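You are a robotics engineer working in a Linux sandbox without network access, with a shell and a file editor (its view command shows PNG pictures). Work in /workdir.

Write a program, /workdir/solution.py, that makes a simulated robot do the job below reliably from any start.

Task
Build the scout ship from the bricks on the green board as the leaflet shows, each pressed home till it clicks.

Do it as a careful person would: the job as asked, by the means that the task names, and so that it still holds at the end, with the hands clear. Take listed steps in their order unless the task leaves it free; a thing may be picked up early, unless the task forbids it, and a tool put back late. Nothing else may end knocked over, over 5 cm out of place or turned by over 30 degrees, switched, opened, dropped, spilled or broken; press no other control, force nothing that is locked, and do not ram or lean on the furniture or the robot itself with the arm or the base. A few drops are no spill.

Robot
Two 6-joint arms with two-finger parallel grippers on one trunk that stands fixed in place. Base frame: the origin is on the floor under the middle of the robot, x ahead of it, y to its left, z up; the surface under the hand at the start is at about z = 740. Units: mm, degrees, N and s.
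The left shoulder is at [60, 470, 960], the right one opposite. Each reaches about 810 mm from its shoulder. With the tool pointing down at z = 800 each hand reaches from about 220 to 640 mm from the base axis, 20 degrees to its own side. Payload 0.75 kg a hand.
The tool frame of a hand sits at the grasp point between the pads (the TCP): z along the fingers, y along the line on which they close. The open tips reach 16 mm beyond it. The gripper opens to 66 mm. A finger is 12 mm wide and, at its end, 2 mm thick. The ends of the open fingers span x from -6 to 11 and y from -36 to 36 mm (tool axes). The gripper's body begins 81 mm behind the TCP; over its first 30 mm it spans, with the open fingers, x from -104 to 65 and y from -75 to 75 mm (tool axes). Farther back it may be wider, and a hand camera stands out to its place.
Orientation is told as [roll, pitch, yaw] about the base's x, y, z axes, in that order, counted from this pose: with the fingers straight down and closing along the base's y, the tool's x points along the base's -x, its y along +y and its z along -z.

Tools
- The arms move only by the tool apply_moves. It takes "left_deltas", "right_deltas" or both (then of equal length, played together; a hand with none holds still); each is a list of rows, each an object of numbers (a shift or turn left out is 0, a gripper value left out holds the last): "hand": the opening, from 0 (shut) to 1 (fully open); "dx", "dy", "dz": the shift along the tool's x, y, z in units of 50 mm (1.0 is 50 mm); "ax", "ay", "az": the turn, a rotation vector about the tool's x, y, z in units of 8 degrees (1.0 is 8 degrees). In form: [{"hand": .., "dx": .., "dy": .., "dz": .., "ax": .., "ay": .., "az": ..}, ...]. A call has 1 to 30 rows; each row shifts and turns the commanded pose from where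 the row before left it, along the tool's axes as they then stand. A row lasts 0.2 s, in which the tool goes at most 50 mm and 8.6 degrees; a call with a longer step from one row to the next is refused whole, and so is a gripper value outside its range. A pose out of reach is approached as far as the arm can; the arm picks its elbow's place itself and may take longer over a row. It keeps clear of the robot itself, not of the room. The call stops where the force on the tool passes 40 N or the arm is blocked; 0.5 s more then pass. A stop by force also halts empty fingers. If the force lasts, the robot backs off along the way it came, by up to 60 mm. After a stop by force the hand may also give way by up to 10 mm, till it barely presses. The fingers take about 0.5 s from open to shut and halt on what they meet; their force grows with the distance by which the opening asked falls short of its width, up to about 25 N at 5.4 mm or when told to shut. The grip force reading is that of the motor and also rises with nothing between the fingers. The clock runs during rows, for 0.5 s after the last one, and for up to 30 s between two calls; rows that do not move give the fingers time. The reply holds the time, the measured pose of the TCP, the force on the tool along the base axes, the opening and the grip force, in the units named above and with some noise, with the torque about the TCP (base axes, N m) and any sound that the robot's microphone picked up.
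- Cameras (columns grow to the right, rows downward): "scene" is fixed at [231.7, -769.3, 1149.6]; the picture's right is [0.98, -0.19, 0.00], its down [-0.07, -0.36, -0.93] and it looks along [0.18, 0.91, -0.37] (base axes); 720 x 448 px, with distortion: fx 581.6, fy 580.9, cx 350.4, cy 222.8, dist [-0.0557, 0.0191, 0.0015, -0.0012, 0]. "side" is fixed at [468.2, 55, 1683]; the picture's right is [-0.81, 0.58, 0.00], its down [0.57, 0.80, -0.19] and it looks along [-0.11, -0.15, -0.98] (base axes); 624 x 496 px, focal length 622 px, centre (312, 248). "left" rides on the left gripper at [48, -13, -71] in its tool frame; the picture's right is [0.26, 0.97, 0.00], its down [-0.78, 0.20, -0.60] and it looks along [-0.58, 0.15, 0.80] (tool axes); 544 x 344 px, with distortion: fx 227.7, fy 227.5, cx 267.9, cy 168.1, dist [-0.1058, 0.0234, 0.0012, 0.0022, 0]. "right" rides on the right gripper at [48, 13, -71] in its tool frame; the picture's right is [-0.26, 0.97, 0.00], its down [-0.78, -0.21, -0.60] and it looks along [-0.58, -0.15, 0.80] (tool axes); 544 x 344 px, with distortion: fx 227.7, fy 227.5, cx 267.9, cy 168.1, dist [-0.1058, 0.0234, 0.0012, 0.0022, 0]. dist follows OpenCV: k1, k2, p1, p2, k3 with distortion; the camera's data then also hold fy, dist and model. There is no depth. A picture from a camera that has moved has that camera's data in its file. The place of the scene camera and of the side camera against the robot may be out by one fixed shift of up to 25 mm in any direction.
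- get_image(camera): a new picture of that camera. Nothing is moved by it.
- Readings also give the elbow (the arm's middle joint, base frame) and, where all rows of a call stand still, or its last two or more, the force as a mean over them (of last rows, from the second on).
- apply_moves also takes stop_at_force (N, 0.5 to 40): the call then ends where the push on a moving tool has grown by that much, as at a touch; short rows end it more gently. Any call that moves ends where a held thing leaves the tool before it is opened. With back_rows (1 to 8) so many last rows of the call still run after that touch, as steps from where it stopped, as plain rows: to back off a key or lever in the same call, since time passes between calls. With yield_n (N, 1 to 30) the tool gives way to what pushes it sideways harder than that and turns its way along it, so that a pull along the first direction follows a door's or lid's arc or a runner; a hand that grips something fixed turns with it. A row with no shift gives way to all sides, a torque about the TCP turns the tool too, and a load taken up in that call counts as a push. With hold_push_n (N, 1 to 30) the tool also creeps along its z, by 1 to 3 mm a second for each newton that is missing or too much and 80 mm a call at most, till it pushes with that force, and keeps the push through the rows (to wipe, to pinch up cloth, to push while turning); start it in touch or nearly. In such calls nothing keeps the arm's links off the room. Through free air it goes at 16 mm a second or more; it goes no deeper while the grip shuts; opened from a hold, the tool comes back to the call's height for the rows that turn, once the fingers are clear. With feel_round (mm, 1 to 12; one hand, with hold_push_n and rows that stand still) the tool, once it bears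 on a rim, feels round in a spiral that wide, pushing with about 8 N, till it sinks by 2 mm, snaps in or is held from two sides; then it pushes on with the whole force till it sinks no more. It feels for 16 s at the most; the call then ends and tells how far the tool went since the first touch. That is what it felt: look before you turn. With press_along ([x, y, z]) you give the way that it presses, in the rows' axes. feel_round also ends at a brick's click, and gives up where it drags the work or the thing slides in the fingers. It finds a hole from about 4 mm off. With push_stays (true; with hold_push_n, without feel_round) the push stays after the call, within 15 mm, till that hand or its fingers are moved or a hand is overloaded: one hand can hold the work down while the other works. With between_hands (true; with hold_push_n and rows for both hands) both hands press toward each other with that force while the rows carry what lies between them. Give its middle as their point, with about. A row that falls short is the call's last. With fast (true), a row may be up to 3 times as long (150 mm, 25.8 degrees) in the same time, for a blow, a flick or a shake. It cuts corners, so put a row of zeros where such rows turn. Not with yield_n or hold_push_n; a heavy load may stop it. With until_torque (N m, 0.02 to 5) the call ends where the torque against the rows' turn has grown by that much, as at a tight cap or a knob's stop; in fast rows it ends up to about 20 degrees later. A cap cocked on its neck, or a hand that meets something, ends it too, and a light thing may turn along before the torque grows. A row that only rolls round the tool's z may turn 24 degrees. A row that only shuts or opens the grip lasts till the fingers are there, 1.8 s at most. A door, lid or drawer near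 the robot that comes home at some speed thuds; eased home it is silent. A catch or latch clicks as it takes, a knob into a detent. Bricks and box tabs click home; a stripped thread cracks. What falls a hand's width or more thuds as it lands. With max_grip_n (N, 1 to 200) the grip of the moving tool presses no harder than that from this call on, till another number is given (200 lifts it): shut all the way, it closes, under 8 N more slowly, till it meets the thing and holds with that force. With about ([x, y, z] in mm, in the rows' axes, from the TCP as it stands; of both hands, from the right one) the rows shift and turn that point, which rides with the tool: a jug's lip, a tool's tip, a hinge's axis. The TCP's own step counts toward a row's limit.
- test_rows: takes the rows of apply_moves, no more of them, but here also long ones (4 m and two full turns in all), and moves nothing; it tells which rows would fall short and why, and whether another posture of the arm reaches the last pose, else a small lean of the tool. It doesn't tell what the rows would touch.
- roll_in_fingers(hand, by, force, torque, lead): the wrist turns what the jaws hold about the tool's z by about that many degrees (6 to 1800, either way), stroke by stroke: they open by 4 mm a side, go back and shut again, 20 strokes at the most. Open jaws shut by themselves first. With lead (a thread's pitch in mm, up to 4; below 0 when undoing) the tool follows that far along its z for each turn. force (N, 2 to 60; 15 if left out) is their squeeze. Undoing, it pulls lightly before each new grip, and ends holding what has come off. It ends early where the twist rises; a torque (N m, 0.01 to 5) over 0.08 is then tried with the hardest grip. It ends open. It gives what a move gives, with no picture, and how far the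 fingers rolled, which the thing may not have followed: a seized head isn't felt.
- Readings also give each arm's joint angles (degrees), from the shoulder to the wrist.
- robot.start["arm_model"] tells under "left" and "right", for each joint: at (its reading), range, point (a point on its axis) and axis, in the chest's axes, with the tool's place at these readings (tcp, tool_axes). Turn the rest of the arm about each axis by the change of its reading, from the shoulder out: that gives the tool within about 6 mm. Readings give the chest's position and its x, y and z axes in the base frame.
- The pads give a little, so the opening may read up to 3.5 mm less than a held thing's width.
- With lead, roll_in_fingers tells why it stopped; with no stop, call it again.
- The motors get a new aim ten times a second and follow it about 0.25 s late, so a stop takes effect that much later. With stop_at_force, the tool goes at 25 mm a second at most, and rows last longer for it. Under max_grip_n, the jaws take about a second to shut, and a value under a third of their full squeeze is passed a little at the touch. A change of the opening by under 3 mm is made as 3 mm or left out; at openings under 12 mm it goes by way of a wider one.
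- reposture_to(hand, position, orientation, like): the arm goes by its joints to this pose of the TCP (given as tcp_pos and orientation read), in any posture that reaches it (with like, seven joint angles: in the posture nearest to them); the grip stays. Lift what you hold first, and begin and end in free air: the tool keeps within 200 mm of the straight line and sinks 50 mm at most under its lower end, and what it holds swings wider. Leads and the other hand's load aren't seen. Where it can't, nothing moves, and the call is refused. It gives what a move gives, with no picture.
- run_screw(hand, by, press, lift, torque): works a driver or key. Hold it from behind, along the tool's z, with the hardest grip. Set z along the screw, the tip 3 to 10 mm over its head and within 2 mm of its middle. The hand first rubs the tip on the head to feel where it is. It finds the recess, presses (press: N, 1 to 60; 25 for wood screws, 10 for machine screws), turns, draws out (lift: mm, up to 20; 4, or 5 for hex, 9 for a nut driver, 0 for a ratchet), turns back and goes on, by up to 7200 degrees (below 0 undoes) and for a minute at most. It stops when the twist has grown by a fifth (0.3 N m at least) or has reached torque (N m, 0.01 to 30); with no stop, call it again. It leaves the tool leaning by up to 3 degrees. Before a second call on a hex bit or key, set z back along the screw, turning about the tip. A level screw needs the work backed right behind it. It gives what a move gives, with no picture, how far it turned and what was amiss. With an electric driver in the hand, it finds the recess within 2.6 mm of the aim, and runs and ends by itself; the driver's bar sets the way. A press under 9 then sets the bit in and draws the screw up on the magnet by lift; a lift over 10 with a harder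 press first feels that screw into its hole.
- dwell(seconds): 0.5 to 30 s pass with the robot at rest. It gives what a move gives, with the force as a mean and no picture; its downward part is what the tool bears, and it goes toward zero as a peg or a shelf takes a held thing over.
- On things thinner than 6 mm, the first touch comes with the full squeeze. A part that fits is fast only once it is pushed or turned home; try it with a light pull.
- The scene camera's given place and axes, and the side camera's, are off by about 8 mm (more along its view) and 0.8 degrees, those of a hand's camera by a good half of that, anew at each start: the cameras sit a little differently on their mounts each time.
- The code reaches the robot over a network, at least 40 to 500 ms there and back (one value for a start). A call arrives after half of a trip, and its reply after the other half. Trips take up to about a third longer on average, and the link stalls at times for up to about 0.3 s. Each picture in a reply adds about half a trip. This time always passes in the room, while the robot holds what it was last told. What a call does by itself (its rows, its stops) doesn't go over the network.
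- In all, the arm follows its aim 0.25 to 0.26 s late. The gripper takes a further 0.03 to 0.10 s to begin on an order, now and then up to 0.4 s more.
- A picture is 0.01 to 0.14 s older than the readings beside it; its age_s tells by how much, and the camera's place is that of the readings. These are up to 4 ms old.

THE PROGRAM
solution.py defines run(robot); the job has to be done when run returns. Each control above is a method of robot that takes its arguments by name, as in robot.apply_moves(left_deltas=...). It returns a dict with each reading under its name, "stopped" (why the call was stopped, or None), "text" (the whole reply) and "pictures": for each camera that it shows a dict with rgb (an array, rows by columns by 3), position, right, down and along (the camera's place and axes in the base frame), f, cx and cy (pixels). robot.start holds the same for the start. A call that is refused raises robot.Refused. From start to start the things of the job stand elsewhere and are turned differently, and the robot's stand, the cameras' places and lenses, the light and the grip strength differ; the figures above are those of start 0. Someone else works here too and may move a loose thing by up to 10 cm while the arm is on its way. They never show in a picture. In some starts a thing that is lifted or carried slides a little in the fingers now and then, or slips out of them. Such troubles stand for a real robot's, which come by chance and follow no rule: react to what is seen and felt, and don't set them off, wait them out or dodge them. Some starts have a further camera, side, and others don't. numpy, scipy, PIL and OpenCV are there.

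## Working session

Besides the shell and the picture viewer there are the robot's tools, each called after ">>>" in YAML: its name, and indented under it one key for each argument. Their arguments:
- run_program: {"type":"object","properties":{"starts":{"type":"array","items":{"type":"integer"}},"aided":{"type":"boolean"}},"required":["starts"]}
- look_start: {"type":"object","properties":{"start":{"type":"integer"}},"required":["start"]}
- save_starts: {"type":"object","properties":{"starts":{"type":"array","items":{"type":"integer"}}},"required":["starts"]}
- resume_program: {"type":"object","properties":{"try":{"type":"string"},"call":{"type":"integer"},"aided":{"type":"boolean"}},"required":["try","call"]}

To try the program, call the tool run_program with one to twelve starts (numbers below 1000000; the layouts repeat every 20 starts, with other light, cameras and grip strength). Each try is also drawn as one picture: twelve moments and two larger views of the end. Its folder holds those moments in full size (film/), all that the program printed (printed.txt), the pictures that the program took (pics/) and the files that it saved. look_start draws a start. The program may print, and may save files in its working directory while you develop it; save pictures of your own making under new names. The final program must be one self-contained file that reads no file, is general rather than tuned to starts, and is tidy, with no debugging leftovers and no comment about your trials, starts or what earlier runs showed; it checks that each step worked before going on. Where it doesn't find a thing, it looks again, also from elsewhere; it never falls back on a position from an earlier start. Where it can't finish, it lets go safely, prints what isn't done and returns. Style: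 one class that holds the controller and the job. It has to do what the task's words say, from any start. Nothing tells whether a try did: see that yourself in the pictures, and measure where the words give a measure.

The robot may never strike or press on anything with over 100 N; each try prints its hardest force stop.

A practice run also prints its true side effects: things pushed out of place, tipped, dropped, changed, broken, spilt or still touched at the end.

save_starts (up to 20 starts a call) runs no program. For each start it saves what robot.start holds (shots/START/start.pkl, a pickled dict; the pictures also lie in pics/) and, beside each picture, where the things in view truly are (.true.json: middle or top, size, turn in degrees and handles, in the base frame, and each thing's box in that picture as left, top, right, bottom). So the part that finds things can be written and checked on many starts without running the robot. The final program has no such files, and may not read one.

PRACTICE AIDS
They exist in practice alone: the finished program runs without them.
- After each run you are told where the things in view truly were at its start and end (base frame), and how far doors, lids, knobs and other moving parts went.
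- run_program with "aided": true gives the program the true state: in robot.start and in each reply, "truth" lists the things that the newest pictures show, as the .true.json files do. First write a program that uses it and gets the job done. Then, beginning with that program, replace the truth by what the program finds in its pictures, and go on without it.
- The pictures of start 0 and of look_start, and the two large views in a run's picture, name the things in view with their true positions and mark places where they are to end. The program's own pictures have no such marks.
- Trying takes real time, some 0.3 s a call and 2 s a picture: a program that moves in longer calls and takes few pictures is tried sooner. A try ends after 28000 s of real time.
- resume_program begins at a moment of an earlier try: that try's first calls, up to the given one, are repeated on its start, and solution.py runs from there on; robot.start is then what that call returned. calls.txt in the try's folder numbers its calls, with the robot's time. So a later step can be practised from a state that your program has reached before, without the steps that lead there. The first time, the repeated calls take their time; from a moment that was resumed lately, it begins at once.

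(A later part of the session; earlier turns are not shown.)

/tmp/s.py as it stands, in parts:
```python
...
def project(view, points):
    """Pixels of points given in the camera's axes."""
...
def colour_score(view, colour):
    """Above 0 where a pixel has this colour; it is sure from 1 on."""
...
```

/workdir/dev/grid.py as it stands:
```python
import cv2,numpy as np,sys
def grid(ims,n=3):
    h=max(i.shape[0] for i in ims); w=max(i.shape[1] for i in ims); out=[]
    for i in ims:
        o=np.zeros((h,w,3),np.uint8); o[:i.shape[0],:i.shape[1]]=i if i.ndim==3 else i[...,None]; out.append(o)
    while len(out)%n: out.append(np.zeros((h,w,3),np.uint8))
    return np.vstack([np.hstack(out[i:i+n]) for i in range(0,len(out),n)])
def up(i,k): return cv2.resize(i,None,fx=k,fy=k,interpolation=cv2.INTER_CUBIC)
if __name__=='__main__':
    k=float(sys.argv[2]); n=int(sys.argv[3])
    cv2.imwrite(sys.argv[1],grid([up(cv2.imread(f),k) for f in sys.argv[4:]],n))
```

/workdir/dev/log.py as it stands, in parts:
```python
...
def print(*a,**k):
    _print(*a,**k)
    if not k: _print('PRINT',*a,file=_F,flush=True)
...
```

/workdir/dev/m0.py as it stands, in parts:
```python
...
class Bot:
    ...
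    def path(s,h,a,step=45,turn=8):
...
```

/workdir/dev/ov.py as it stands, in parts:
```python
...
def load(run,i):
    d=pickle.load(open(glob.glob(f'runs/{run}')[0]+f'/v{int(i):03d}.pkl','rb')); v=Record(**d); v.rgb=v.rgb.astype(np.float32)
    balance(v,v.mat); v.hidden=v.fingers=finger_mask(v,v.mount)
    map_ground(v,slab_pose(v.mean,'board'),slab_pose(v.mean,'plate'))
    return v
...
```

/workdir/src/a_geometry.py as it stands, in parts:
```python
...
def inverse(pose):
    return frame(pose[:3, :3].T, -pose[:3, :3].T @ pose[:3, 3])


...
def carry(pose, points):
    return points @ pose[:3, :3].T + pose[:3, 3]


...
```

```bash
cd /workdir; cat dev/log.py; cat dev/wk.py; cat dev/wks.py; cat dev/ed.py; cat dev/mk.sh dev/lg.sh
```

```text
# ---- development only
import pickle, traceback, time
np.set_printoptions(precision=2,suppress=True,linewidth=200)
_F=open('o.txt','w')
def P(*a): print(*a,file=_F,flush=True)
_PICS=[]
def heading_of(pose): return np.degrees(np.arctan2(pose[1, 0], pose[0, 0]))
def _wrap(name,after):
    f=getattr(ShipBuilder,name)
    def g(s,*a,**k):
        r=f(s,*a,**k); after(s,r,*a,**k); return r
    setattr(ShipBuilder,name,g)
def _digested(s,r,v,*a,**k):
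    v.n=len(_PICS)
    d={k:getattr(v,k) for k in('hand','joints','opening','focal','centre','lens','pose')}; d['rgb']=v.rgb.astype(np.uint8)
    d.update(t=s.now['t'],mat=s.mat[v.hand],mount=s.mount(v.hand),mean=s.belief.mean.copy(),held=None if s.held is None else(s.held.colour,[k for k in SHAPES if SHAPES[k] is s.held.shape][0],s.held.pose.copy()),built=len(s.built),loose=[(b.colour,b.centre,b.pose) for b in s.loose])
    _PICS.append(v.n); pickle.dump(d,open(f'v{v.n:03d}.pkl','wb'))
    P(f"  view {v.n} t={s.now['t']:.0f}",v.hand[0],{k[0]:(int(t.hits),int(t.free)) for k,t in getattr(v,'fits',{}).items()},s.belief.mean[42:],len(s.loose))
_wrap('digest',_digested)
def _fitted(s,r,b,vs):
    P('  fit',b.colour,b.centre,None if r is None else(round(r),b.flat,round(tilt_of(b.pose)),round(heading_of(b.pose))))
_wrap('fit',_fitted)
def sound(s): return [l for l in s.now['text'].split('\n') if ':' not in l or l.split(':')[0] not in s.now]
def sound(s): return [l for l in s.now['text'].split('\n') if not l.startswith(('t:','stops so','left_','right_','chest','left joints','right joints'))]
def _T(s): return f"t={s.now['t']:.0f}"
def _tr(s,col):
    return [(t['name'][:18],t['centre'],t.get('yaw'),t.get('tilt')) for t in s.now.get('truth',[]) if t['name'].startswith(col)]
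_hear0=ShipBuilder.hear
def _hear(s,r):
    _hear0(s,r); z=sound(s)
    if s.now['t']>1700: raise SystemError('abort')
    if 'pictures' in r and r['pictures'] and len(_PICS)>1: z=[l for l in z if 'heard' in l]
    if z: P('   ',_T(s),z)
ShipBuilder.hear=_hear
def _pre(name,before):
    f=getattr(ShipBuilder,name)
    def g(s,*a,**k):
        before(s,*a,**k); return f(s,*a,**k)
    setattr(ShipBuilder,name,g)
def _adding(s,p): s.part=p; P('=====',p.colour,p.seat[:3,3],_T(s))
_pre('add',_adding)
_pre('take',lambda s,b,g:P('TAKE',_T(s),b.colour,g.hand,'cost',round(g.cost),'open',round(g.opening),'tooltilt',round(180-tilt_of(g.brick_pose@g.pose)),'q',s.reach(g.hand,g.brick_pose@g.pose).round(),'want',step_between(frame(DOWN),inverse(g.pose))))
_wrap('take',lambda s,r,b,g:P('  held',step_between(frame(DOWN),s.held.pose),s.opening(g.hand)))
_wrap('lift',lambda s,r:P('  lifted',r))
_wrap('showing',lambda s,r,v,p:P('  showing',v.n,round(r,2)))
_wrap('set_fingers',lambda s,r,h,w,**k:P('    fingers',round(w),s.opening(h),'z',round(carry(s.tool(h),PAD)[2],2)))
_pre('close_on',lambda s,b,p,g:P('    close goal z',round(carry(p@g.pose,PAD)[2],2)))
_wrap('tipping_plan',lambda s,r,p:P('TIP',_T(s),p,r and (r.hand,r.part.colour,round(r.cost),round(180-tilt_of(r.tipped)))))
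for _n in('locate_plate','set_down','hover','land','press','let_go','recover'): _pre(_n,lambda s,*a,_n=_n:P(_n.upper(),_T(s)))
def _where(s,h):
    if not hasattr(s,'part'): return None
    T=inverse(s.seat(s.part))@s.tool(h)
    o=step_between(np.eye(4),T@s.held.pose) if s.held else carry(T,PAD)-[0,0,11.3]
    return o if np.abs(o[:2]).max()<15 else None
def _sent(s,r,h,*a,**k):
    o=_where(s,h)
    if o is not None and o[2]<20: P('     ',_T(s),o,s.now[h+'_contact_force'],s.opening(h))
_wrap('send',_sent)
def _seen(s,r,h,n=False):
    if n: P('      seen',_where(s,h))
_wrap('look',_seen)
_wrap('check_grip',lambda s,r,v:P('  grip',v.n,round(s.held.score),np.r_[(carry(s.held.pose,MIDDLE)-carry(s.held.expected,MIDDLE))[::2],step_between(s.held.expected,s.held.pose)[4]],s.opening(s.held.hand)))
_wrap('land',lambda s,r,p:P('  landed',s.off_seat(p),'inhand',(carry(s.held.pose,MIDDLE)-carry(s.held.expected,MIDDLE))[::2],s.now[s.held.hand+'_contact_force']))
_wrap('slide',lambda s,r,p,pl,l:P('  slid',_T(s),pl,s.off_seat(p),s.now[s.held.hand+'_contact_force']))
_wrap('push',lambda s,r,h,a,m,o:P('  pushed',_T(s),round(r,2),_where(s,h),'clicks',s.clicks))
_print=print
def print(*a,**k):
    _print(*a,**k)
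    if not k: _print('PRINT',*a,file=_F,flush=True)
class _Count:
    def __init__(s,r): s._r=r; s.n=0; s.start=r.start; s.Refused=r.Refused
    def __getattr__(s,k):
        f=getattr(s._r,k)
        def g(**a): s.n+=1; return f(**a)
        return g
class _Pk(pickle.Pickler):
    def persistent_id(s,o): return 'cycle' if isinstance(o,cycle) else next((k for k in SHAPES if SHAPES[k] is o),None)
class _Un(pickle.Unpickler):
    def persistent_load(s,k): return cycle(SEEKING) if k=='cycle' else SHAPES[k]
def _snap(s,name,*a):
    d={k:v for k,v in vars(s).items() if k not in('robot','now','troubles')}
    with open(f's{s.robot.n:04d}.pkl','wb') as f: _Pk(f).dump((d,a))
    P('  SNAP',name,s.robot.n)
for _n in('add','build_in','set_down'): _pre(_n,lambda s,*a,_n=_n:_snap(s,_n,*a))
def restore(robot,run,n):
    s=ShipBuilder(_Count(robot)); d,a=_Un(open(f'/workdir/runs/{run}/s{n:04d}.pkl','rb')).load(); vars(s).update(d); s.robot.n=n
    for k in('attempts','misses'): vars(a[0]).setdefault(k,0)
    return s,a
def _guard(name):
    f=getattr(ShipBuilder,name)
    def g(s,*a):
        try: return f(s,*a)
        except Exception: P(traceback.format_exc()); raise
    setattr(ShipBuilder,name,g)
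for _n in('add','get_bearings','survey'): _guard(_n)
def run(robot):
    try: ShipBuilder(_Count(robot)).build()
    except Exception: P(traceback.format_exc()); print('EXC')
_M=open('m.txt','w')
def _m(s,tag,h,goal=None,extra=''):
    print_=_print; print_(tag,h[0],s.now['t'],*np.round(np.r_[s.aim[h],s.joints(h),np.zeros(6) if goal is None else goal,s.now[h+'_contact_force']],3),extra,file=_M,flush=True)
_wrap('send',lambda s,r,h,a,*x,**k:_m(s,'S',h,a[0],len(a)))
_wrap('drive',lambda s,r,h,g,pace=40.,grip=None,free=True:_m(s,'D' if free else 'C',h,g[-1],pace))
_wrap('set_fingers',lambda s,r,h,w,**k:_m(s,'F',h,None,w))
_wrap('picture',lambda s,r,h:_m(s,'V',h,None,0))
_wrap('anchor',lambda s,r,h:_m(s,'A',h,None,0))
def resume(robot,CASES,upto=8):
    t=robot.start['t']; run_,n=CASES[min(CASES,key=lambda k:abs(k-t))]
    s,a=restore(robot,run_,n); _PICS.extend([0]*300); s.part=a[0]
    try:
        if len(a)>1:
            try: any(s.build_in(*a) for _ in range(3))
            except s.troubles as e: print(e); s.recover()
        s.add(a[0])
        for k in range(len(s.built),upto): s.add(make_part(k))
        print('done',len(s.built))
    except Exception: P(traceback.format_exc()); print('EXC')
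"""wk.py pattern: refits every logged white inspection with both kinds"""
import sys,re,json; sys.path.insert(0,'dev')
from ov import *
from multiprocessing import Pool
def truth(layout):
    out={}
    for f in glob.glob(f'shots/{layout}/pics/*.true.json'):
        d=json.load(open(f)); d=d if isinstance(d,list) else d.get('things',d)
        for t in d:
            if t['name'].startswith('white'): out['2x4' if 'four' in t['name'] else '2x3']=np.array(t['centre'])
    return out
def cases(run):
    out=[];views=[];k=-1;group=None;last=None
    for l in open(f'runs/{run}/o.txt'):
        if l.startswith('====='): k+=1
        if l.startswith('  view'): views.append(int(l.split()[1]))
        if l.startswith('  fit white') and 'None' not in l:
            c=np.array(re.findall(r'\[([^\]]*)\]',l)[0].split(),float)
            if out and np.linalg.norm((out[-1][2]-c)[:2])<12 and views[-1]==out[-1][1][-1]+1 and len(out[-1][1])<4: out.append((run,out[-1][1]+[views[-1]],c,k))
            else: out.append((run,views[-2:],c,k))
    return out
def rebuild(run,ids):
    vs=[load(run,i) for i in ids]; s=ShipBuilder.__new__(ShipBuilder); s.belief=Record(mean=vs[-1].mean,known={'board','plate'}); s.built=parts()[:vs[-1].built]; s.loose=[]
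    for v in vs: v.handful=v.fingers; v.hidden=s.masked(v,s.built)
    return s,vs
def one(case):
    run,ids,c,k=case; s,vs=rebuild(run,ids); T=truth(int(run.split('start')[1])%20)
    kind=min(T,key=lambda n:np.linalg.norm((T[n]-c)[:2])); d=np.linalg.norm((T[kind]-c)[:2])
    if k>0: kind='2x3'
    elif d>14: kind='?'
    r={}
    for n in('2x3','2x4'):
        KINDS['white']=(n,); b=Record(colour='white',centre=c,pose=None,shape=None,shapes=[SHAPES[n]]); keep=[]
        import ov; fb=ov.fit_brick
        def spy(*a): f=fb(*a); keep.extend(f); return f
        ov.fit_brick=spy; s.fit(b,vs); ov.fit_brick=fb
        r[n]=max(keep,key=lambda f:f.score) if keep else None
    if r['2x3'] is None: return f'{run} {ids} none'
    rim=box_distance(carry(inverse(s.slab('board')),c),BOARD_HALF)
    f=r['2x3' if kind!='2x4' else '2x4']
    return f"{run} {ids[0]}+{len(ids)} {kind} {'mat' if rim<-8 else 'TAB'} margin4 {r['2x4'].score-r['2x3'].score:5.0f} own {f.score:4.0f} {'flat' if f.flat else 'lean'} {tilt_of(f.pose):.0f} {carry(f.pose,MIDDLE).round()}"
if __name__=='__main__':
    cs=sum((cases(r.split('/')[1]) for p in sys.argv[1:] for r in sorted(glob.glob(f'runs/{p}'))),[])
    with Pool(2) as p: print('\n'.join(p.map(one,cs)))
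import collections
d=collections.defaultdict(list)
for l in open('/tmp/wk.txt'):
    w=l.split()
    if 'none' in l: continue
    d[w[2],w[3]].append(int(w[5]))
for k in sorted(d): print(k,sorted(d[k]))
import re
A,B,C,D,E_,F=['/workdir/src/'+n for n in('a_geometry.py','b_vision.py','c_belief.py','d_bricks.py','e_room.py','f_job.py')]
L='/workdir/dev/log.py'
def sub(path, old, new):
    s=open(path).read(); assert s.count(old)==1,(path,old[:70],s.count(old)); open(path,'w').write(s.replace(old,new))
def method(name, new, path=F):
    """replace a whole method / function"""
    s=open(path).read()
    m=re.search(r'^( *)def '+name+r'\(',s,re.M); assert m,name
    ind=m[1]; n=re.search(r'\n\n(?:\n(?=\S)|(?= {0,%d}\S))'%len(ind),s[m.start():])
    end=m.start()+n.start()+1 if n else len(s)
    open(path,'w').write(s[:m.start()]+new.lstrip('\n')+s[end:])
cd /workdir && cat src/*.py dev/log.py "$@" > solution.py && python3 -m py_compile solution.py && echo built
grep -v "^  view\|^      t=\|^      seen\|SNAP\|^  held" /workdir/runs/$1/o.txt | cut -c1-${2:-130}
```

```bash
cd /workdir; cat src/e_room.py; sh dev/lg.sh 047_start81 170 | head -40
```

```text
# ---------------------------------------------------------------- room for the hands

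PAD = np.array([4.55, 0, TIP])
BODY = np.array([[x, y, z] for x, half, levels in (
    (-112, 24, (-85, -150)), (-70, 24, (-85,)), (65, 25, (-68, -90)), (28, 75, (-75, -111)), (-28, 75, (-75, -111)),
    (-33, 60, (-40,)), (27, 60, (-40,)), (-45, 45, (-220,)), (45, 45, (-220,)))
    for y in np.linspace(-half, half, 5) for z in levels], float)
STAND_FRONT, STAND_TOP = 185., 838.
LOWEST_ANGLES = np.array([-100., -40, 22, -85, 18, -170])
HIGHEST_ANGLES = np.array([100., 68, 150, 85, 122, 170])
PITCHES = (0, 12, -12, 24, -24, 32, -32, 38, -38, 44, -44, 50, -50)


def hand_points(opening):
    """Points on the hand (tool axes), and the room that each needs beyond what the fingertips need."""
    corners = np.vstack([finger_points(opening, side, (0, 3, 6, 10, 15, 22, 30, 40)) for side in (-1, 1)])
    points = np.vstack([corners, corners.reshape(-1, 2, 2, 3).mean(1).reshape(-1, 3), BODY])
    return points, np.minimum(.07 * (TIP - points[:, 2]), 7)


def brick_box(shape, pose):
    half = np.r_[shape.half, (HEIGHT + STUD_HEIGHT) / 2]
    return Record(pose=pose @ shifted(z=half[2]), half=half, rounding=0.)


def box_clearance(room, points):
    return np.min([box_distance(carry(inverse(box.pose), points), box.half) - box.rounding for box in room.boxes]
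                  + [np.full(points.shape[:-1], np.inf)], 0)


def clearance(room, points):
    """The distance of points from the table, the board, the leaflet behind it, the robot's stand and the boxes."""
    x, z = points[..., 0], points[..., 2]
    gaps = [z - TABLE_TOP, np.maximum(x - STAND_FRONT, z - STAND_TOP), box_clearance(room, points)]
    if room.board is not None:
        on_board = carry(inverse(room.board), points)
        gaps.append(box_distance(on_board + 4 * UP, np.r_[BOARD_HALF, 4]))
        gaps.append(.85 * (BOARD_HALF[1] + 18 + .6 * (z - TABLE_TOP) - on_board[..., 1]))
    return np.min(gaps, 0)


def hand_clearance(room, poses, opening):
    points, slack = hand_points(opening)
    return (clearance(room, np.array([carry(pose, points) for pose in poses])) - slack).min()


def strain(joints):
    """0 for an easy posture, more toward the arm's limits, and infinite beyond them."""
    if joints is None or (joints < LOWEST_ANGLES).any() or (joints > HIGHEST_ANGLES).any():
        return np.inf
    return np.square(np.maximum(16 - np.minimum(joints - LOWEST_ANGLES, HIGHEST_ANGLES - joints), 0)).sum() / 8


def in_steps(hand, stops, pace, swing=8.):
    """Joint angles from the first stop on through the others, at most so many mm and degrees of the tool apart."""
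    path = []
    for first, last in zip(stops, stops[1:]):
        count, excess = 1, 1.
        while excess >= 1:
            count = int(np.ceil(count * excess))
            leg = np.linspace(first, last, count + 1)
            poses = [forward(hand, joints) for joints in leg]
            steps = np.array([step_between(a, b) for a, b in zip(poses, poses[1:])])
            excess = max(np.linalg.norm(steps[:, :3], axis=1).max() / pace,
                         np.linalg.norm(steps[:, 3:], axis=1).max() / swing) * 1.0001
        path += list(leg[1:])
    return path


def grip_at(point, closing, approach):
    """The tool's pose that puts the middle between its fingertips on a point."""
    axes = np.c_[np.cross(closing, approach), closing, approach]
    return frame(axes, point - axes @ PAD)


def upright_grips(shape):
    """Ways to hold a brick by its long sides for building, with the fingertips clear of the studs below it."""
    for pitch, side in product((0, 8, -8, 15, -15, 22, -22), (1, -1)):
        point, closing = np.array([.8, 0, 4.6 + 4.6 * abs(np.sin(np.radians(pitch)))]), np.array([0., side, 0.])
        yield Record(pose=grip_at(point, closing, about_y(pitch) @ -UP), closing=closing, width=2 * shape.half[1],
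                     cost=abs(pitch))


def any_grips(shape, pose, rolls):
    """Ways to hold a brick that lies anyhow; a roll leans the fingers toward one of the two faces they take."""
    down = -pose[2, :3]
    for axis, side, pitch, roll, depth in product((0, 1), (1, -1), PITCHES, rolls, (1.5, 0, -1.5)):
        closing = np.eye(3)[axis] * side
        if abs(closing @ down) > .6:
            continue
        approach = turn(pitch * closing) @ unit(down - closing * (closing @ down))
        point = MIDDLE
        if shape.sloped:
            point = np.array([0, 0, 2.5] if axis == 0 else [-1.5, 0, 4.2])
            if axis == 0 and abs(approach[1]) < .55:
                continue
        lean = turn(roll * np.cross(closing, approach))
        yield Record(pose=grip_at(point + depth * approach, lean @ closing, lean @ approach), closing=closing,
                     width=2 * shape.half[axis], cost=.2 * abs(pitch) + 2 * abs(roll) + 3 * (1.5 - depth)
                     + 20 * abs(closing @ down) + 10 * (shape.sloped > axis))


def crowding(gap):
    """The cost of passing things this closely."""
    return 3 * max(3 - gap, 0) ** 2 if gap > .5 else np.inf


def pressings(shape, axes):
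    """Openings and poses (brick frame) for pressing a brick home with a tool at this attitude: first with a
    fingertip on each row of studs, then with shut fingers toward one corner after the other."""
    columns = shape.studs[:, 0]
    low_edge = np.array([-4.8 * np.sign(axes[2, 0]) * (abs(axes[2, 0]) > .07), 0, 0])
    toward = np.sign((axes @ low_edge)[0])
    rear, front = columns.min(), columns.max()
    for opening, x, y in ((6, columns.mean(), 0), (0, rear, 2.6), (0, front, -2.6), (0, rear, -2.6), (0, front, 2.6)):
        x = columns[np.abs(columns - x - toward).argmin()] + .8 * toward if toward else max(x, 6 - shape.half[0])
        yield opening, frame(axes, [x, y, HEIGHT + STUD_HEIGHT] - axes @ (PAD + low_edge))


def topple(shape, axes):
    """For a brick let go at this attitude, free to roll about y: the angle it falls through, and its lead on
    the attitude from which it would fall the other way."""
    points = (shape.hull - MIDDLE + np.array([1.3, 0, .5]) * shape.sloped) @ axes.T
    angles = np.radians(np.arange(-120, 121, 2))
    heights = (np.outer(np.sin(angles), points[:, 0]) - np.outer(np.cos(angles), points[:, 2])).max(1)
    way = 1 if heights[61] < heights[59] else -1
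    fall = np.argmax(np.diff(heights[60::way]) > 0)
    return 2 * way * fall, 2 * np.argmax(np.diff(heights[60 + way * fall::-way]) < 0) - 2 * fall


def releases(shape, in_hand):
    """Ways to let go of a held brick on level ground at the origin, those that leave it most upright first."""
    points, slack = hand_points(FULL_OPENING / 2)
    options = []
    for pitch in PITCHES:
        tool = frame(about_y(pitch) @ DOWN)
        tool = shifted(*-carry(tool @ in_hand, MIDDLE)) @ tool
        foot = carry(tool @ in_hand, shape.hull)[:, 2].min()
        drop = max(1 + foot - (carry(tool, points)[:, 2] - slack).min(), 0)
        fall, lead = topple(shape, (tool @ in_hand)[:3, :3])
        rest = resting(shape, frame(about_y(fall)) @ tool @ in_hand, 0)[0]
        upright = tilt_of(rest) < 20
        if drop < 4:
            options.append(Record(tool=shifted(z=drop - foot) @ tool, rest=rest, upright=upright, cost=(
                .2 * abs(pitch) + 4 * drop + .5 * abs(fall) + 2 * max(22 - lead, 0)
                + (not upright) * (60 + tilt_of(rest)))))
    return sorted(options, key=lambda option: option.cost)


def free_spots(room):
    """Places on the mat and on the table before the robot, with the room that a brick would have there."""
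    spots = ground_grid((420, 0), (150, 420), 12, BOARD_TOP).reshape(-1, 3)
    on_board = carry(inverse(room.board), spots)
    rim = box_distance(on_board, BOARD_HALF)
    spots[rim > 0, 2] = TABLE_TOP
    gaps = np.min([box_clearance(room, spots + 3 * UP), np.abs(rim) + 10 * (rim < 0),
                   BOARD_HALF[1] - 30 - on_board[:, 1]], 0)
    keep = (gaps > 24) & ((rim < 0) | (np.abs(spots[:, 1]) < 130))
    return spots[keep], gaps[keep]

    t=5 ['taken']
    t=10 ['taken']
LOCATE_PLATE t=10
===== white [-16.   0.   0.] t=55
  fit white [259.49 -63.21 747.76] (5, True, 90, -88)
  fit white [259.63 -63.09 747.8 ] (13, True, 90, -87)
  fit white [363.62  -8.02 753.13] (159, True, 0, 145)
  fit white [257.88 -62.07 747.97] (22, True, 90, 93)
Traceback (most recent call last):
  File "solution.py", line 2169, in g
    try: return f(s,*a)
                ~^^^^^^
  File "solution.py", line 2115, in g
    before(s,*a,**k); return f(s,*a,**k)
                             ~^^^^^^^^^^
  File "solution.py", line 2115, in g
    before(s,*a,**k); return f(s,*a,**k)
                             ~^^^^^^^^^^
  File "solution.py", line 2027, in add
    grip = self.fetch(part)
  File "solution.py", line 1988, in fetch
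    brick = self.find(part)
  File "solution.py", line 1555, in find
    raise LookupError(f"no {part.colour} brick of the right kind was found")
LookupError: no white brick of the right kind was found

PRINT no white brick of the right kind was found
PRINT Not done: these bricks are not built in: white, yellow, orange, blue, blue, white, black, red.
```

```bash
cd /workdir; cat dev/near.py | head -30; grep -n "TAB" /tmp/wk.txt | cut -c1-130; python3 - <<'E'
import json,glob
for lay in range(20):
    out={}
    for f in glob.glob(f'shots/{lay}/pics/*.true.json'):
        d=json.load(open(f)); d=d if isinstance(d,list) else d.get('things',d)
        for t in d:
            if 'brick' in t['name'] or 'slope' in t['name']:
                if t['centre'][2]<751: out[t['name'][:22]]=t['centre']
    if out: print(lay,out)
E
```

```text
"""near.py run x y z [max] : crops of the logged views that show a point"""
import sys; sys.path.insert(0,'dev')
from ov import *
run=sys.argv[1]; p=np.array(sys.argv[2:5],float); lo=int(sys.argv[5]) if len(sys.argv)>5 else 0; ims=[]; ids=[]
for f in sorted(glob.glob(f'runs/{run}/v*.pkl')):
    i=int(f[-7:-4])
    if i<lo: continue
    v=load(run,i)
    if not in_plain_view(v,p,260): continue
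    c=project(v,carry(inverse(v.pose),p)[None])[0]
    im=cv2.getRectSubPix(v.rgb.astype(np.uint8)[:,:,::-1].copy(),(80,70),tuple(map(float,c))); im=up(im,3).copy()
    sc=cv2.getRectSubPix(colour_score(v,'white').astype(np.float32),(80,70),tuple(map(float,c)))
    sc=up(np.repeat(np.clip(128+127*sc,0,255).astype(np.uint8)[...,None],3,2),3)
    cv2.putText(im,str(i),(4,16),0,.6,(0,0,255),2); ims.append(np.hstack([im,sc])); ids.append(i)
    if len(ims)==12: break
print(ids); cv2.imwrite('view/a.png',grid(ims,3))
4:034_start41 14+2 2x4 TAB margin4   115 own  368 flat 90 [256. -68. 748.]
9:034_start42 21+2 ? TAB margin4   105 own  321 flat 0 [317.   4. 745.]
10:034_start42 83+2 2x3 TAB margin4  -180 own  405 flat 0 [319.  -1. 745.]
11:034_start44 14+2 2x4 TAB margin4   132 own  387 flat 90 [ 256. -107.  748.]
12:034_start44 14+2 2x3 TAB margin4  -180 own  413 lean 28 [ 260. -154.  748.]
14:034_start44 65+2 2x3 TAB margin4  -141 own  435 lean 26 [ 259. -153.  748.]
16:034_start45 14+2 2x3 TAB margin4  -170 own  347 lean 12 [309.  77. 748.]
22:034_start51 14+2 2x3 TAB margin4  -207 own  397 lean 26 [321. -53. 751.]
23:034_start51 16+2 2x4 TAB margin4   157 own  555 flat 0 [ 329. -170.  753.]
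28:034_start52 14+2 2x3 TAB margin4  -178 own  303 flat 0 [313.  11. 745.]
30:034_start53 14+2 2x4 TAB margin4    48 own  380 lean 33 [320.  71. 751.]
31:034_start53 21+2 ? TAB margin4    87 own  328 flat 0 [269.  21. 745.]
32:034_start53 58+2 2x3 TAB margin4  -157 own  333 flat 0 [ 313. -103.  745.]
39:034_start59 14+2 2x3 TAB margin4  -175 own  388 lean 15 [320.   7. 749.]
45:046_start63 14+2 2x3 TAB margin4  -198 own  357 lean 31 [367. -67. 751.]
48:046_start66 14+2 2x3 TAB margin4  -177 own  387 lean 29 [317. -85. 751.]
52:046_start67 14+2 2x3 TAB margin4  -197 own  416 lean 36 [274.  -4. 752.]
59:046_start73 14+2 2x3 TAB margin4  -156 own  267 flat 0 [ 315. -103.  745.]
60:046_start73 16+2 2x4 TAB margin4    90 own  466 lean 19 [320.  70. 750.]
61:046_start73 21+2 ? TAB margin4    86 own  290 flat 0 [270.  26. 745.]
63:046_start74 14+2 2x3 TAB margin4  -197 own  353 lean 22 [304. -68. 749.]
69:046_start75 75+2 2x3 TAB margin4  -165 own  402 flat 0 [321.  -2. 745.]
71:046_start76 64+2 2x3 TAB margin4  -101 own  225 flat 90 [264. -33. 748.]
74:046_start77 16+2 2x4 TAB margin4   144 own  526 lean 22 [316. -95. 750.]
76:046_start79 14+2 2x3 TAB margin4  -176 own  394 lean 17 [319.   7. 749.]
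80:047_start103 14+2 2x3 TAB margin4  -158 own  298 lean 31 [368. -66. 751.]
87:047_start115 103+2 2x3 TAB margin4  -181 own  415 flat 0 [320.   0. 745.]
88:047_start119 14+2 2x3 TAB margin4  -175 own  403 lean 18 [320.   7. 748.]
91:047_start81 14+2 2x4 TAB margin4    -5 own  234 flat 90 [260. -67. 748.]
92:047_start81 14+3 2x4 TAB margin4   -14 own  193 flat 90 [260. -67. 748.]
94:047_start81 26+2 2x4 TAB margin4   -28 own  208 flat 90 [258. -66. 748.]
97:047_start82 27+2 ? TAB margin4   134 own  360 flat 0 [299.  88. 745.]
98:047_start82 92+2 2x3 TAB margin4    31 own  197 lean 45 [324.  -9. 765.]
99:047_start82 92+3 2x3 TAB margin4    35 own  142 flat 90 [331.  -8. 748.]
100:047_start82 92+4 2x3 TAB margin4  -105 own  324 flat 0 [332.  -1. 745.]
110:047_start84 14+2 2x3 TAB margin4  -163 own  407 lean 31 [ 261. -153.  748.]
111:047_start84 14+2 2x4 TAB margin4   -70 own   29 lean 54 [ 257. -113.  757.]
112:047_start84 16+2 2x4 TAB margin4    19 own  282 lean 112 [ 255. -107.  749.]
113:047_start84 16+3 2x4 TAB margin4    93 own  303 flat 90 [ 258. -107.  748.]
116:047_start85 14+2 2x3 TAB margin4  -175 own  342 lean 26 [311.  78. 749.]
117:047_start85 14+3 2x3 TAB margin4  -176 own  354 lean 14 [311.  78. 749.]
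119:047_start85 22+2 ? TAB margin4   109 own  324 flat 0 [271. -22. 745.]
122:047_start89 19+2 ? TAB margin4    68 own  262 flat 0 [316.   3. 745.]
124:047_start91 14+2 2x3 TAB margin4  -138 own  364 lean 25 [322. -53. 751.]
125:047_start91 16+2 2x4 TAB margin4   140 own  510 flat 0 [ 330. -170.  753.]
127:047_start92 14+2 2x3 TAB margin4  -169 own  312 flat 0 [311.  12. 745.]
129:047_start92 21+2 ? TAB margin4    58 own  324 lean 9 [269. -36. 745.]
130:047_start92 26+2 ? TAB margin4    86 own  345 flat 0 [270.  48. 745.]
0 {'yellow two-by-two bric': [310.0, 10.0, 748.0], 'blue two-by-two sloped': [415.0, 157.0, 746.0]}
1 {'white two-by-four bric': [256.0, -66.0, 748.0], 'blue two-by-two sloped': [350.0, 140.0, 746.0]}
2 {'yellow two-by-two bric': [347.0, 171.0, 746.0], 'blue two-by-two sloped': [438.0, 262.0, 746.0]}
4 {'white two-by-four bric': [257.0, -106.0, 748.0], 'yellow two-by-two bric': [346.0, 133.0, 746.0], 'blue two-by-two sloped': [296.0, 100.0, 746.0], 'white two-by-three bri': [261.0, -153.0, 749.0]}
5 {'yellow two-by-two bric': [280.0, 163.0, 746.0], 'white two-by-three bri': [308.0, 75.0, 749.0]}
6 {'yellow two-by-two bric': [338.0, 172.0, 746.0], 'blue two-by-two sloped': [423.0, 149.0, 749.0]}
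7 {'yellow two-by-two bric': [366.0, 133.0, 746.0], 'blue two-by-two sloped': [428.0, 165.0, 746.0]}
8 {'yellow two-by-two bric': [406.0, 95.0, 750.0], 'blue two-by-two sloped': [302.0, 160.0, 746.0], 'black two-by-two slope': [258.0, -59.0, 748.0]}
10 {'yellow two-by-two bric': [313.0, 130.0, 748.0], 'blue two-by-two sloped': [426.0, 177.0, 746.0]}
11 {'yellow two-by-two bric': [379.0, 164.0, 746.0]}
12 {'blue two-by-two sloped': [444.0, 280.0, 746.0], 'white two-by-three bri': [310.0, 12.0, 746.0]}
13 {'blue two-by-two sloped': [434.0, 261.0, 746.0], 'white two-by-three bri': [311.0, -105.0, 746.0]}
14 {'blue two-by-two sloped': [325.0, -11.0, 743.0], 'white two-by-three bri': [306.0, -69.0, 750.0]}
15 {'yellow two-by-two bric': [412.0, 188.0, 746.0]}
16 {'yellow two-by-two bric': [427.0, 342.0, 746.0], 'white two-by-three bri': [257.0, -31.0, 748.0]}
17 {'yellow two-by-two bric': [438.0, 227.0, 746.0], 'blue two-by-two sloped': [334.0, 195.0, 750.0], 'black two-by-two slope': [304.0, 54.0, 748.0]}
18 {'yellow two-by-two bric': [302.0, 144.0, 746.0], 'blue two-by-two sloped': [427.0, 139.0, 746.0]}
19 {'yellow two-by-two bric': [369.0, 200.0, 746.0], 'blue two-by-two sloped': [395.0, 241.0, 746.0], 'white two-by-three bri': [311.0, 7.0, 749.0]}
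```

```bash
cd /workdir; python3 dev/near.py 047_start81 257 -66 748 14; cat dev/ov.py | head -40; grep -n "def map_ground" -A28 src/c_belief.py
```

```text
[14, 15, 16, 17, 25, 26, 27, 29, 48, 49, 50, 54]
"""ov.py run ids... : logged views with the believed held brick (magenta), ship (cyan) and plate studs (yellow)"""
import sys,glob,pickle; sys.path.insert(0,'dev')
from grid import *
for n in sorted(glob.glob('src/*.py')): exec(compile(open(n).read(),n,'exec'))
np.set_printoptions(precision=2,suppress=True,linewidth=220)
def parts(): return [Record(colour=c, shape=SHAPES[k], seat=frame(about_z(h), (x, y, l * HEIGHT))) for c,k,x,y,l,h in STEPS]
def load(run,i):
    d=pickle.load(open(glob.glob(f'runs/{run}')[0]+f'/v{int(i):03d}.pkl','rb')); v=Record(**d); v.rgb=v.rgb.astype(np.float32)
    balance(v,v.mat); v.hidden=v.fingers=finger_mask(v,v.mount)
    map_ground(v,slab_pose(v.mean,'board'),slab_pose(v.mean,'plate'))
    return v
BOX=(185,55,355,195)
def canvas(v,k=3,box=BOX): return up(v.rgb.astype(np.uint8)[box[1]:box[3],box[0]:box[2],::-1],k).copy()
def dots(im,v,pts,col,k=3,box=BOX,r=1):
    for p in project(v,pts): cv2.circle(im,tuple(np.round(np.clip((p-box[:2]+.5)*k-.5,-999,9999)).astype(int)),r,col,-1)
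def brick(im,v,shape,seen,col,**k):
    e=brick_edges(shape,inverse(seen)[:3,3],True); dots(im,v,carry(seen,np.vstack([e.points,np.c_[shape.studs,np.full(len(shape.studs),11.3)]])),col,**k)
if __name__=='__main__':
    ims=[]
    for i in sys.argv[2:]:
        v=load(sys.argv[1],i); im=canvas(v); C=inverse(v.pose)@slab_pose(v.mean,'plate')
        if v.held: brick(im,v,SHAPES[v.held[1]],inverse(v.mount)@v.held[2],(255,0,255))
        for p in parts()[:v.built]: brick(im,v,p.shape,C@p.seat,(255,255,0))
        dots(im,v,carry(C,np.array([[x,y,1.7] for x in range(-36,37,8) for y in range(-28,29,8)])),(0,255,255))
        cv2.putText(im,str(i),(4,16),0,.6,(0,255,255),2); ims.append(im)
    cv2.imwrite('view/a.png',grid(ims,3 if len(ims)!=4 else 2))
116:def map_ground(view, board, plate):
117-    """Adds where a picture shows the mat and the plate, how bright the plate is and how warm the table's colour."""
118-    view.on_mat, view.on_plate, on_table = np.zeros((3, *view.bright.shape), np.float32)
119-    paint_slab(view.on_plate, view, inverse(view.pose) @ plate, PLATE_HALF + 3)
120-    paint_slab(view.on_mat, view, inverse(view.pose) @ board, MAT_HALF - 1)
121-    paint_slab(on_table, view, inverse(view.pose) @ board @ shifted(y=-40), BOARD_HALF + [100, 40])
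122-    paint_slab(on_table, view, inverse(view.pose) @ board, BOARD_HALF + 8, 0)
123-    view.on_mat *= 1 - view.on_plate
124-    bare = view.bright[(view.on_plate > view.hidden) & (view.green < .15)]
125-    view.plate_bright = np.median(bare) + .25 if len(bare) else 0
126-    warmth = (view.red - view.blue)[(on_table > view.hidden) & ~view.glaring]
127-    view.table_warmth = np.clip(np.median(warmth), .22, .38) if len(warmth) > 500 else .3
128-
129-
130-def ground_grid(centre, half, cell, level):
131-    xs, ys = (np.arange(-h, h + .1, cell) + c for c, h in zip(centre, half))
132-    return np.stack(np.broadcast_arrays(xs[None, :], ys[:, None], level), -1)
133-
134-
135-def on_ground(belief, view, image, grid):
136-    """A picture's map laid out on points of the table, and where the picture shows these."""
137-    points = carry(inverse(camera_pose(belief, view)), grid)
138-    pixels = project(view, points)
139-    shown = (sample(view.hidden, pixels, 1) < .1) & (points[..., 2] > .55 * np.linalg.norm(points, axis=-1))
140-    return sample(image, pixels) * shown, shown
141-
142-
143-def best_rectangle(votes, grid, half, band):
144-    """Score, x, y and heading of the rectangle that holds the most votes and has the fewest around it."""
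```

View /workdir/view/a.png

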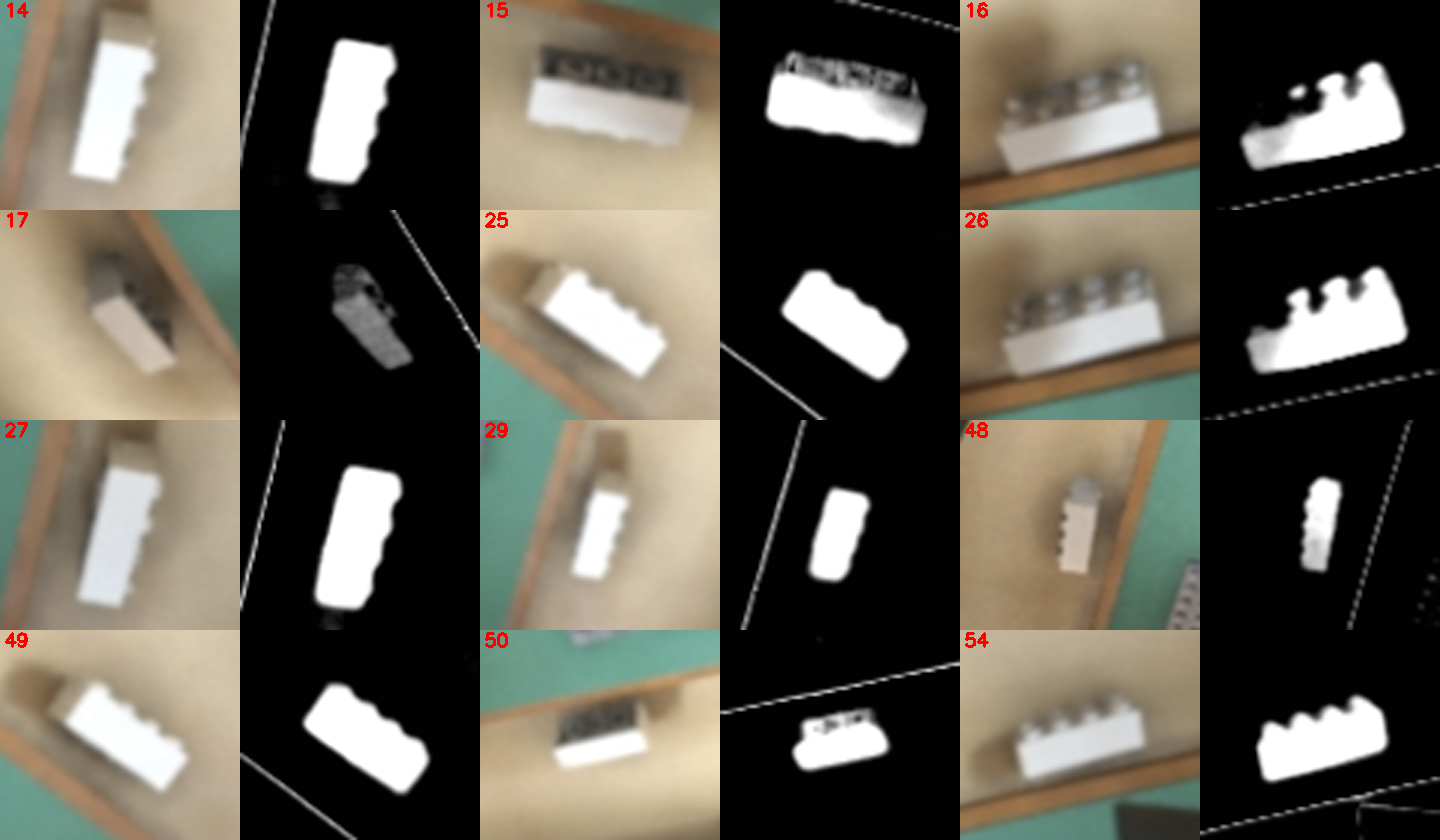

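```bash
cd /workdir; python3 dev/near.py 047_start82 332 -1 745 92
```

```text
[92, 93, 94, 95, 98, 99, 101, 104, 107, 115, 116, 117]
```

View /workdir/view/a.png

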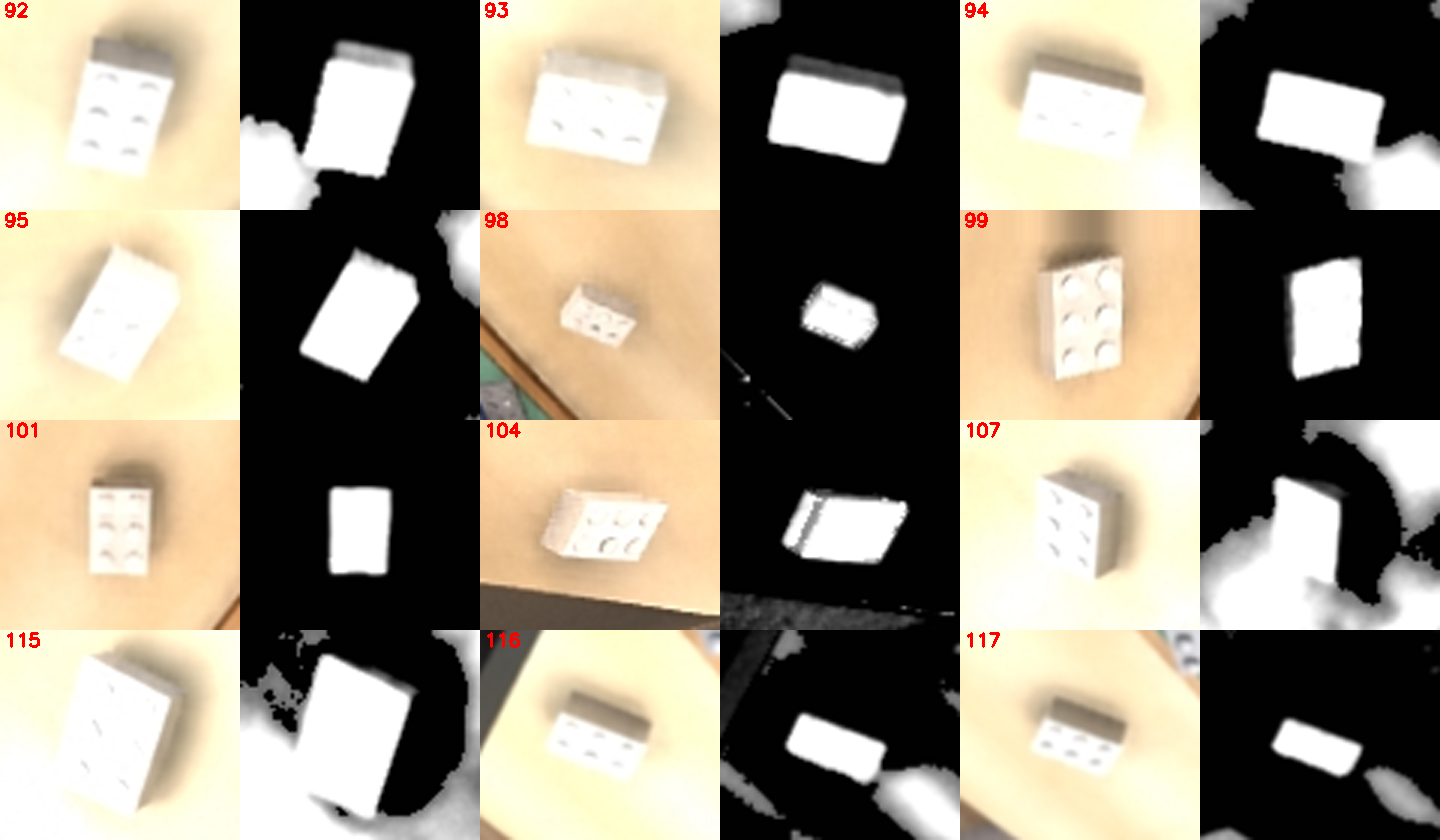

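```bash
cd /workdir; cat > dev/gl.py <<'E'
import sys; sys.path.insert(0,'dev')
from ov import *
run=sys.argv[1]; p=np.array(sys.argv[2:5],float); ims=[]
for i in map(int,sys.argv[5:]):
    v=load(run,i); c=tuple(map(float,project(v,carry(inverse(v.pose),p)[None])[0]))
    im=cv2.getRectSubPix(v.rgb,(80,70),c); sm=cv2.GaussianBlur(im,(0,0),.6)
    s0=cv2.getRectSubPix(colour_score(v,'white').astype(np.float32),(80,70),c)
    s1=np.minimum(s0,np.maximum((251-sm[...,1])/2,(sm[...,2]-250)/2).clip(-1,1))
    g=lambda s:np.repeat(np.clip(128+127*s,0,255).astype(np.uint8)[...,None],3,2)
    row=np.hstack([im.astype(np.uint8)[...,::-1],g((sm[...,1]-240)/15),g((sm[...,2]-240)/15),g(s0),g(s1)]); ims.append(up(row,2))
cv2.imwrite('view/a.png',grid(ims,2))
E
python3 dev/gl.py 047_start82 332 -1 745 92 93 94 95 99 104 107 115 116 117
```

```text
(no output)
```

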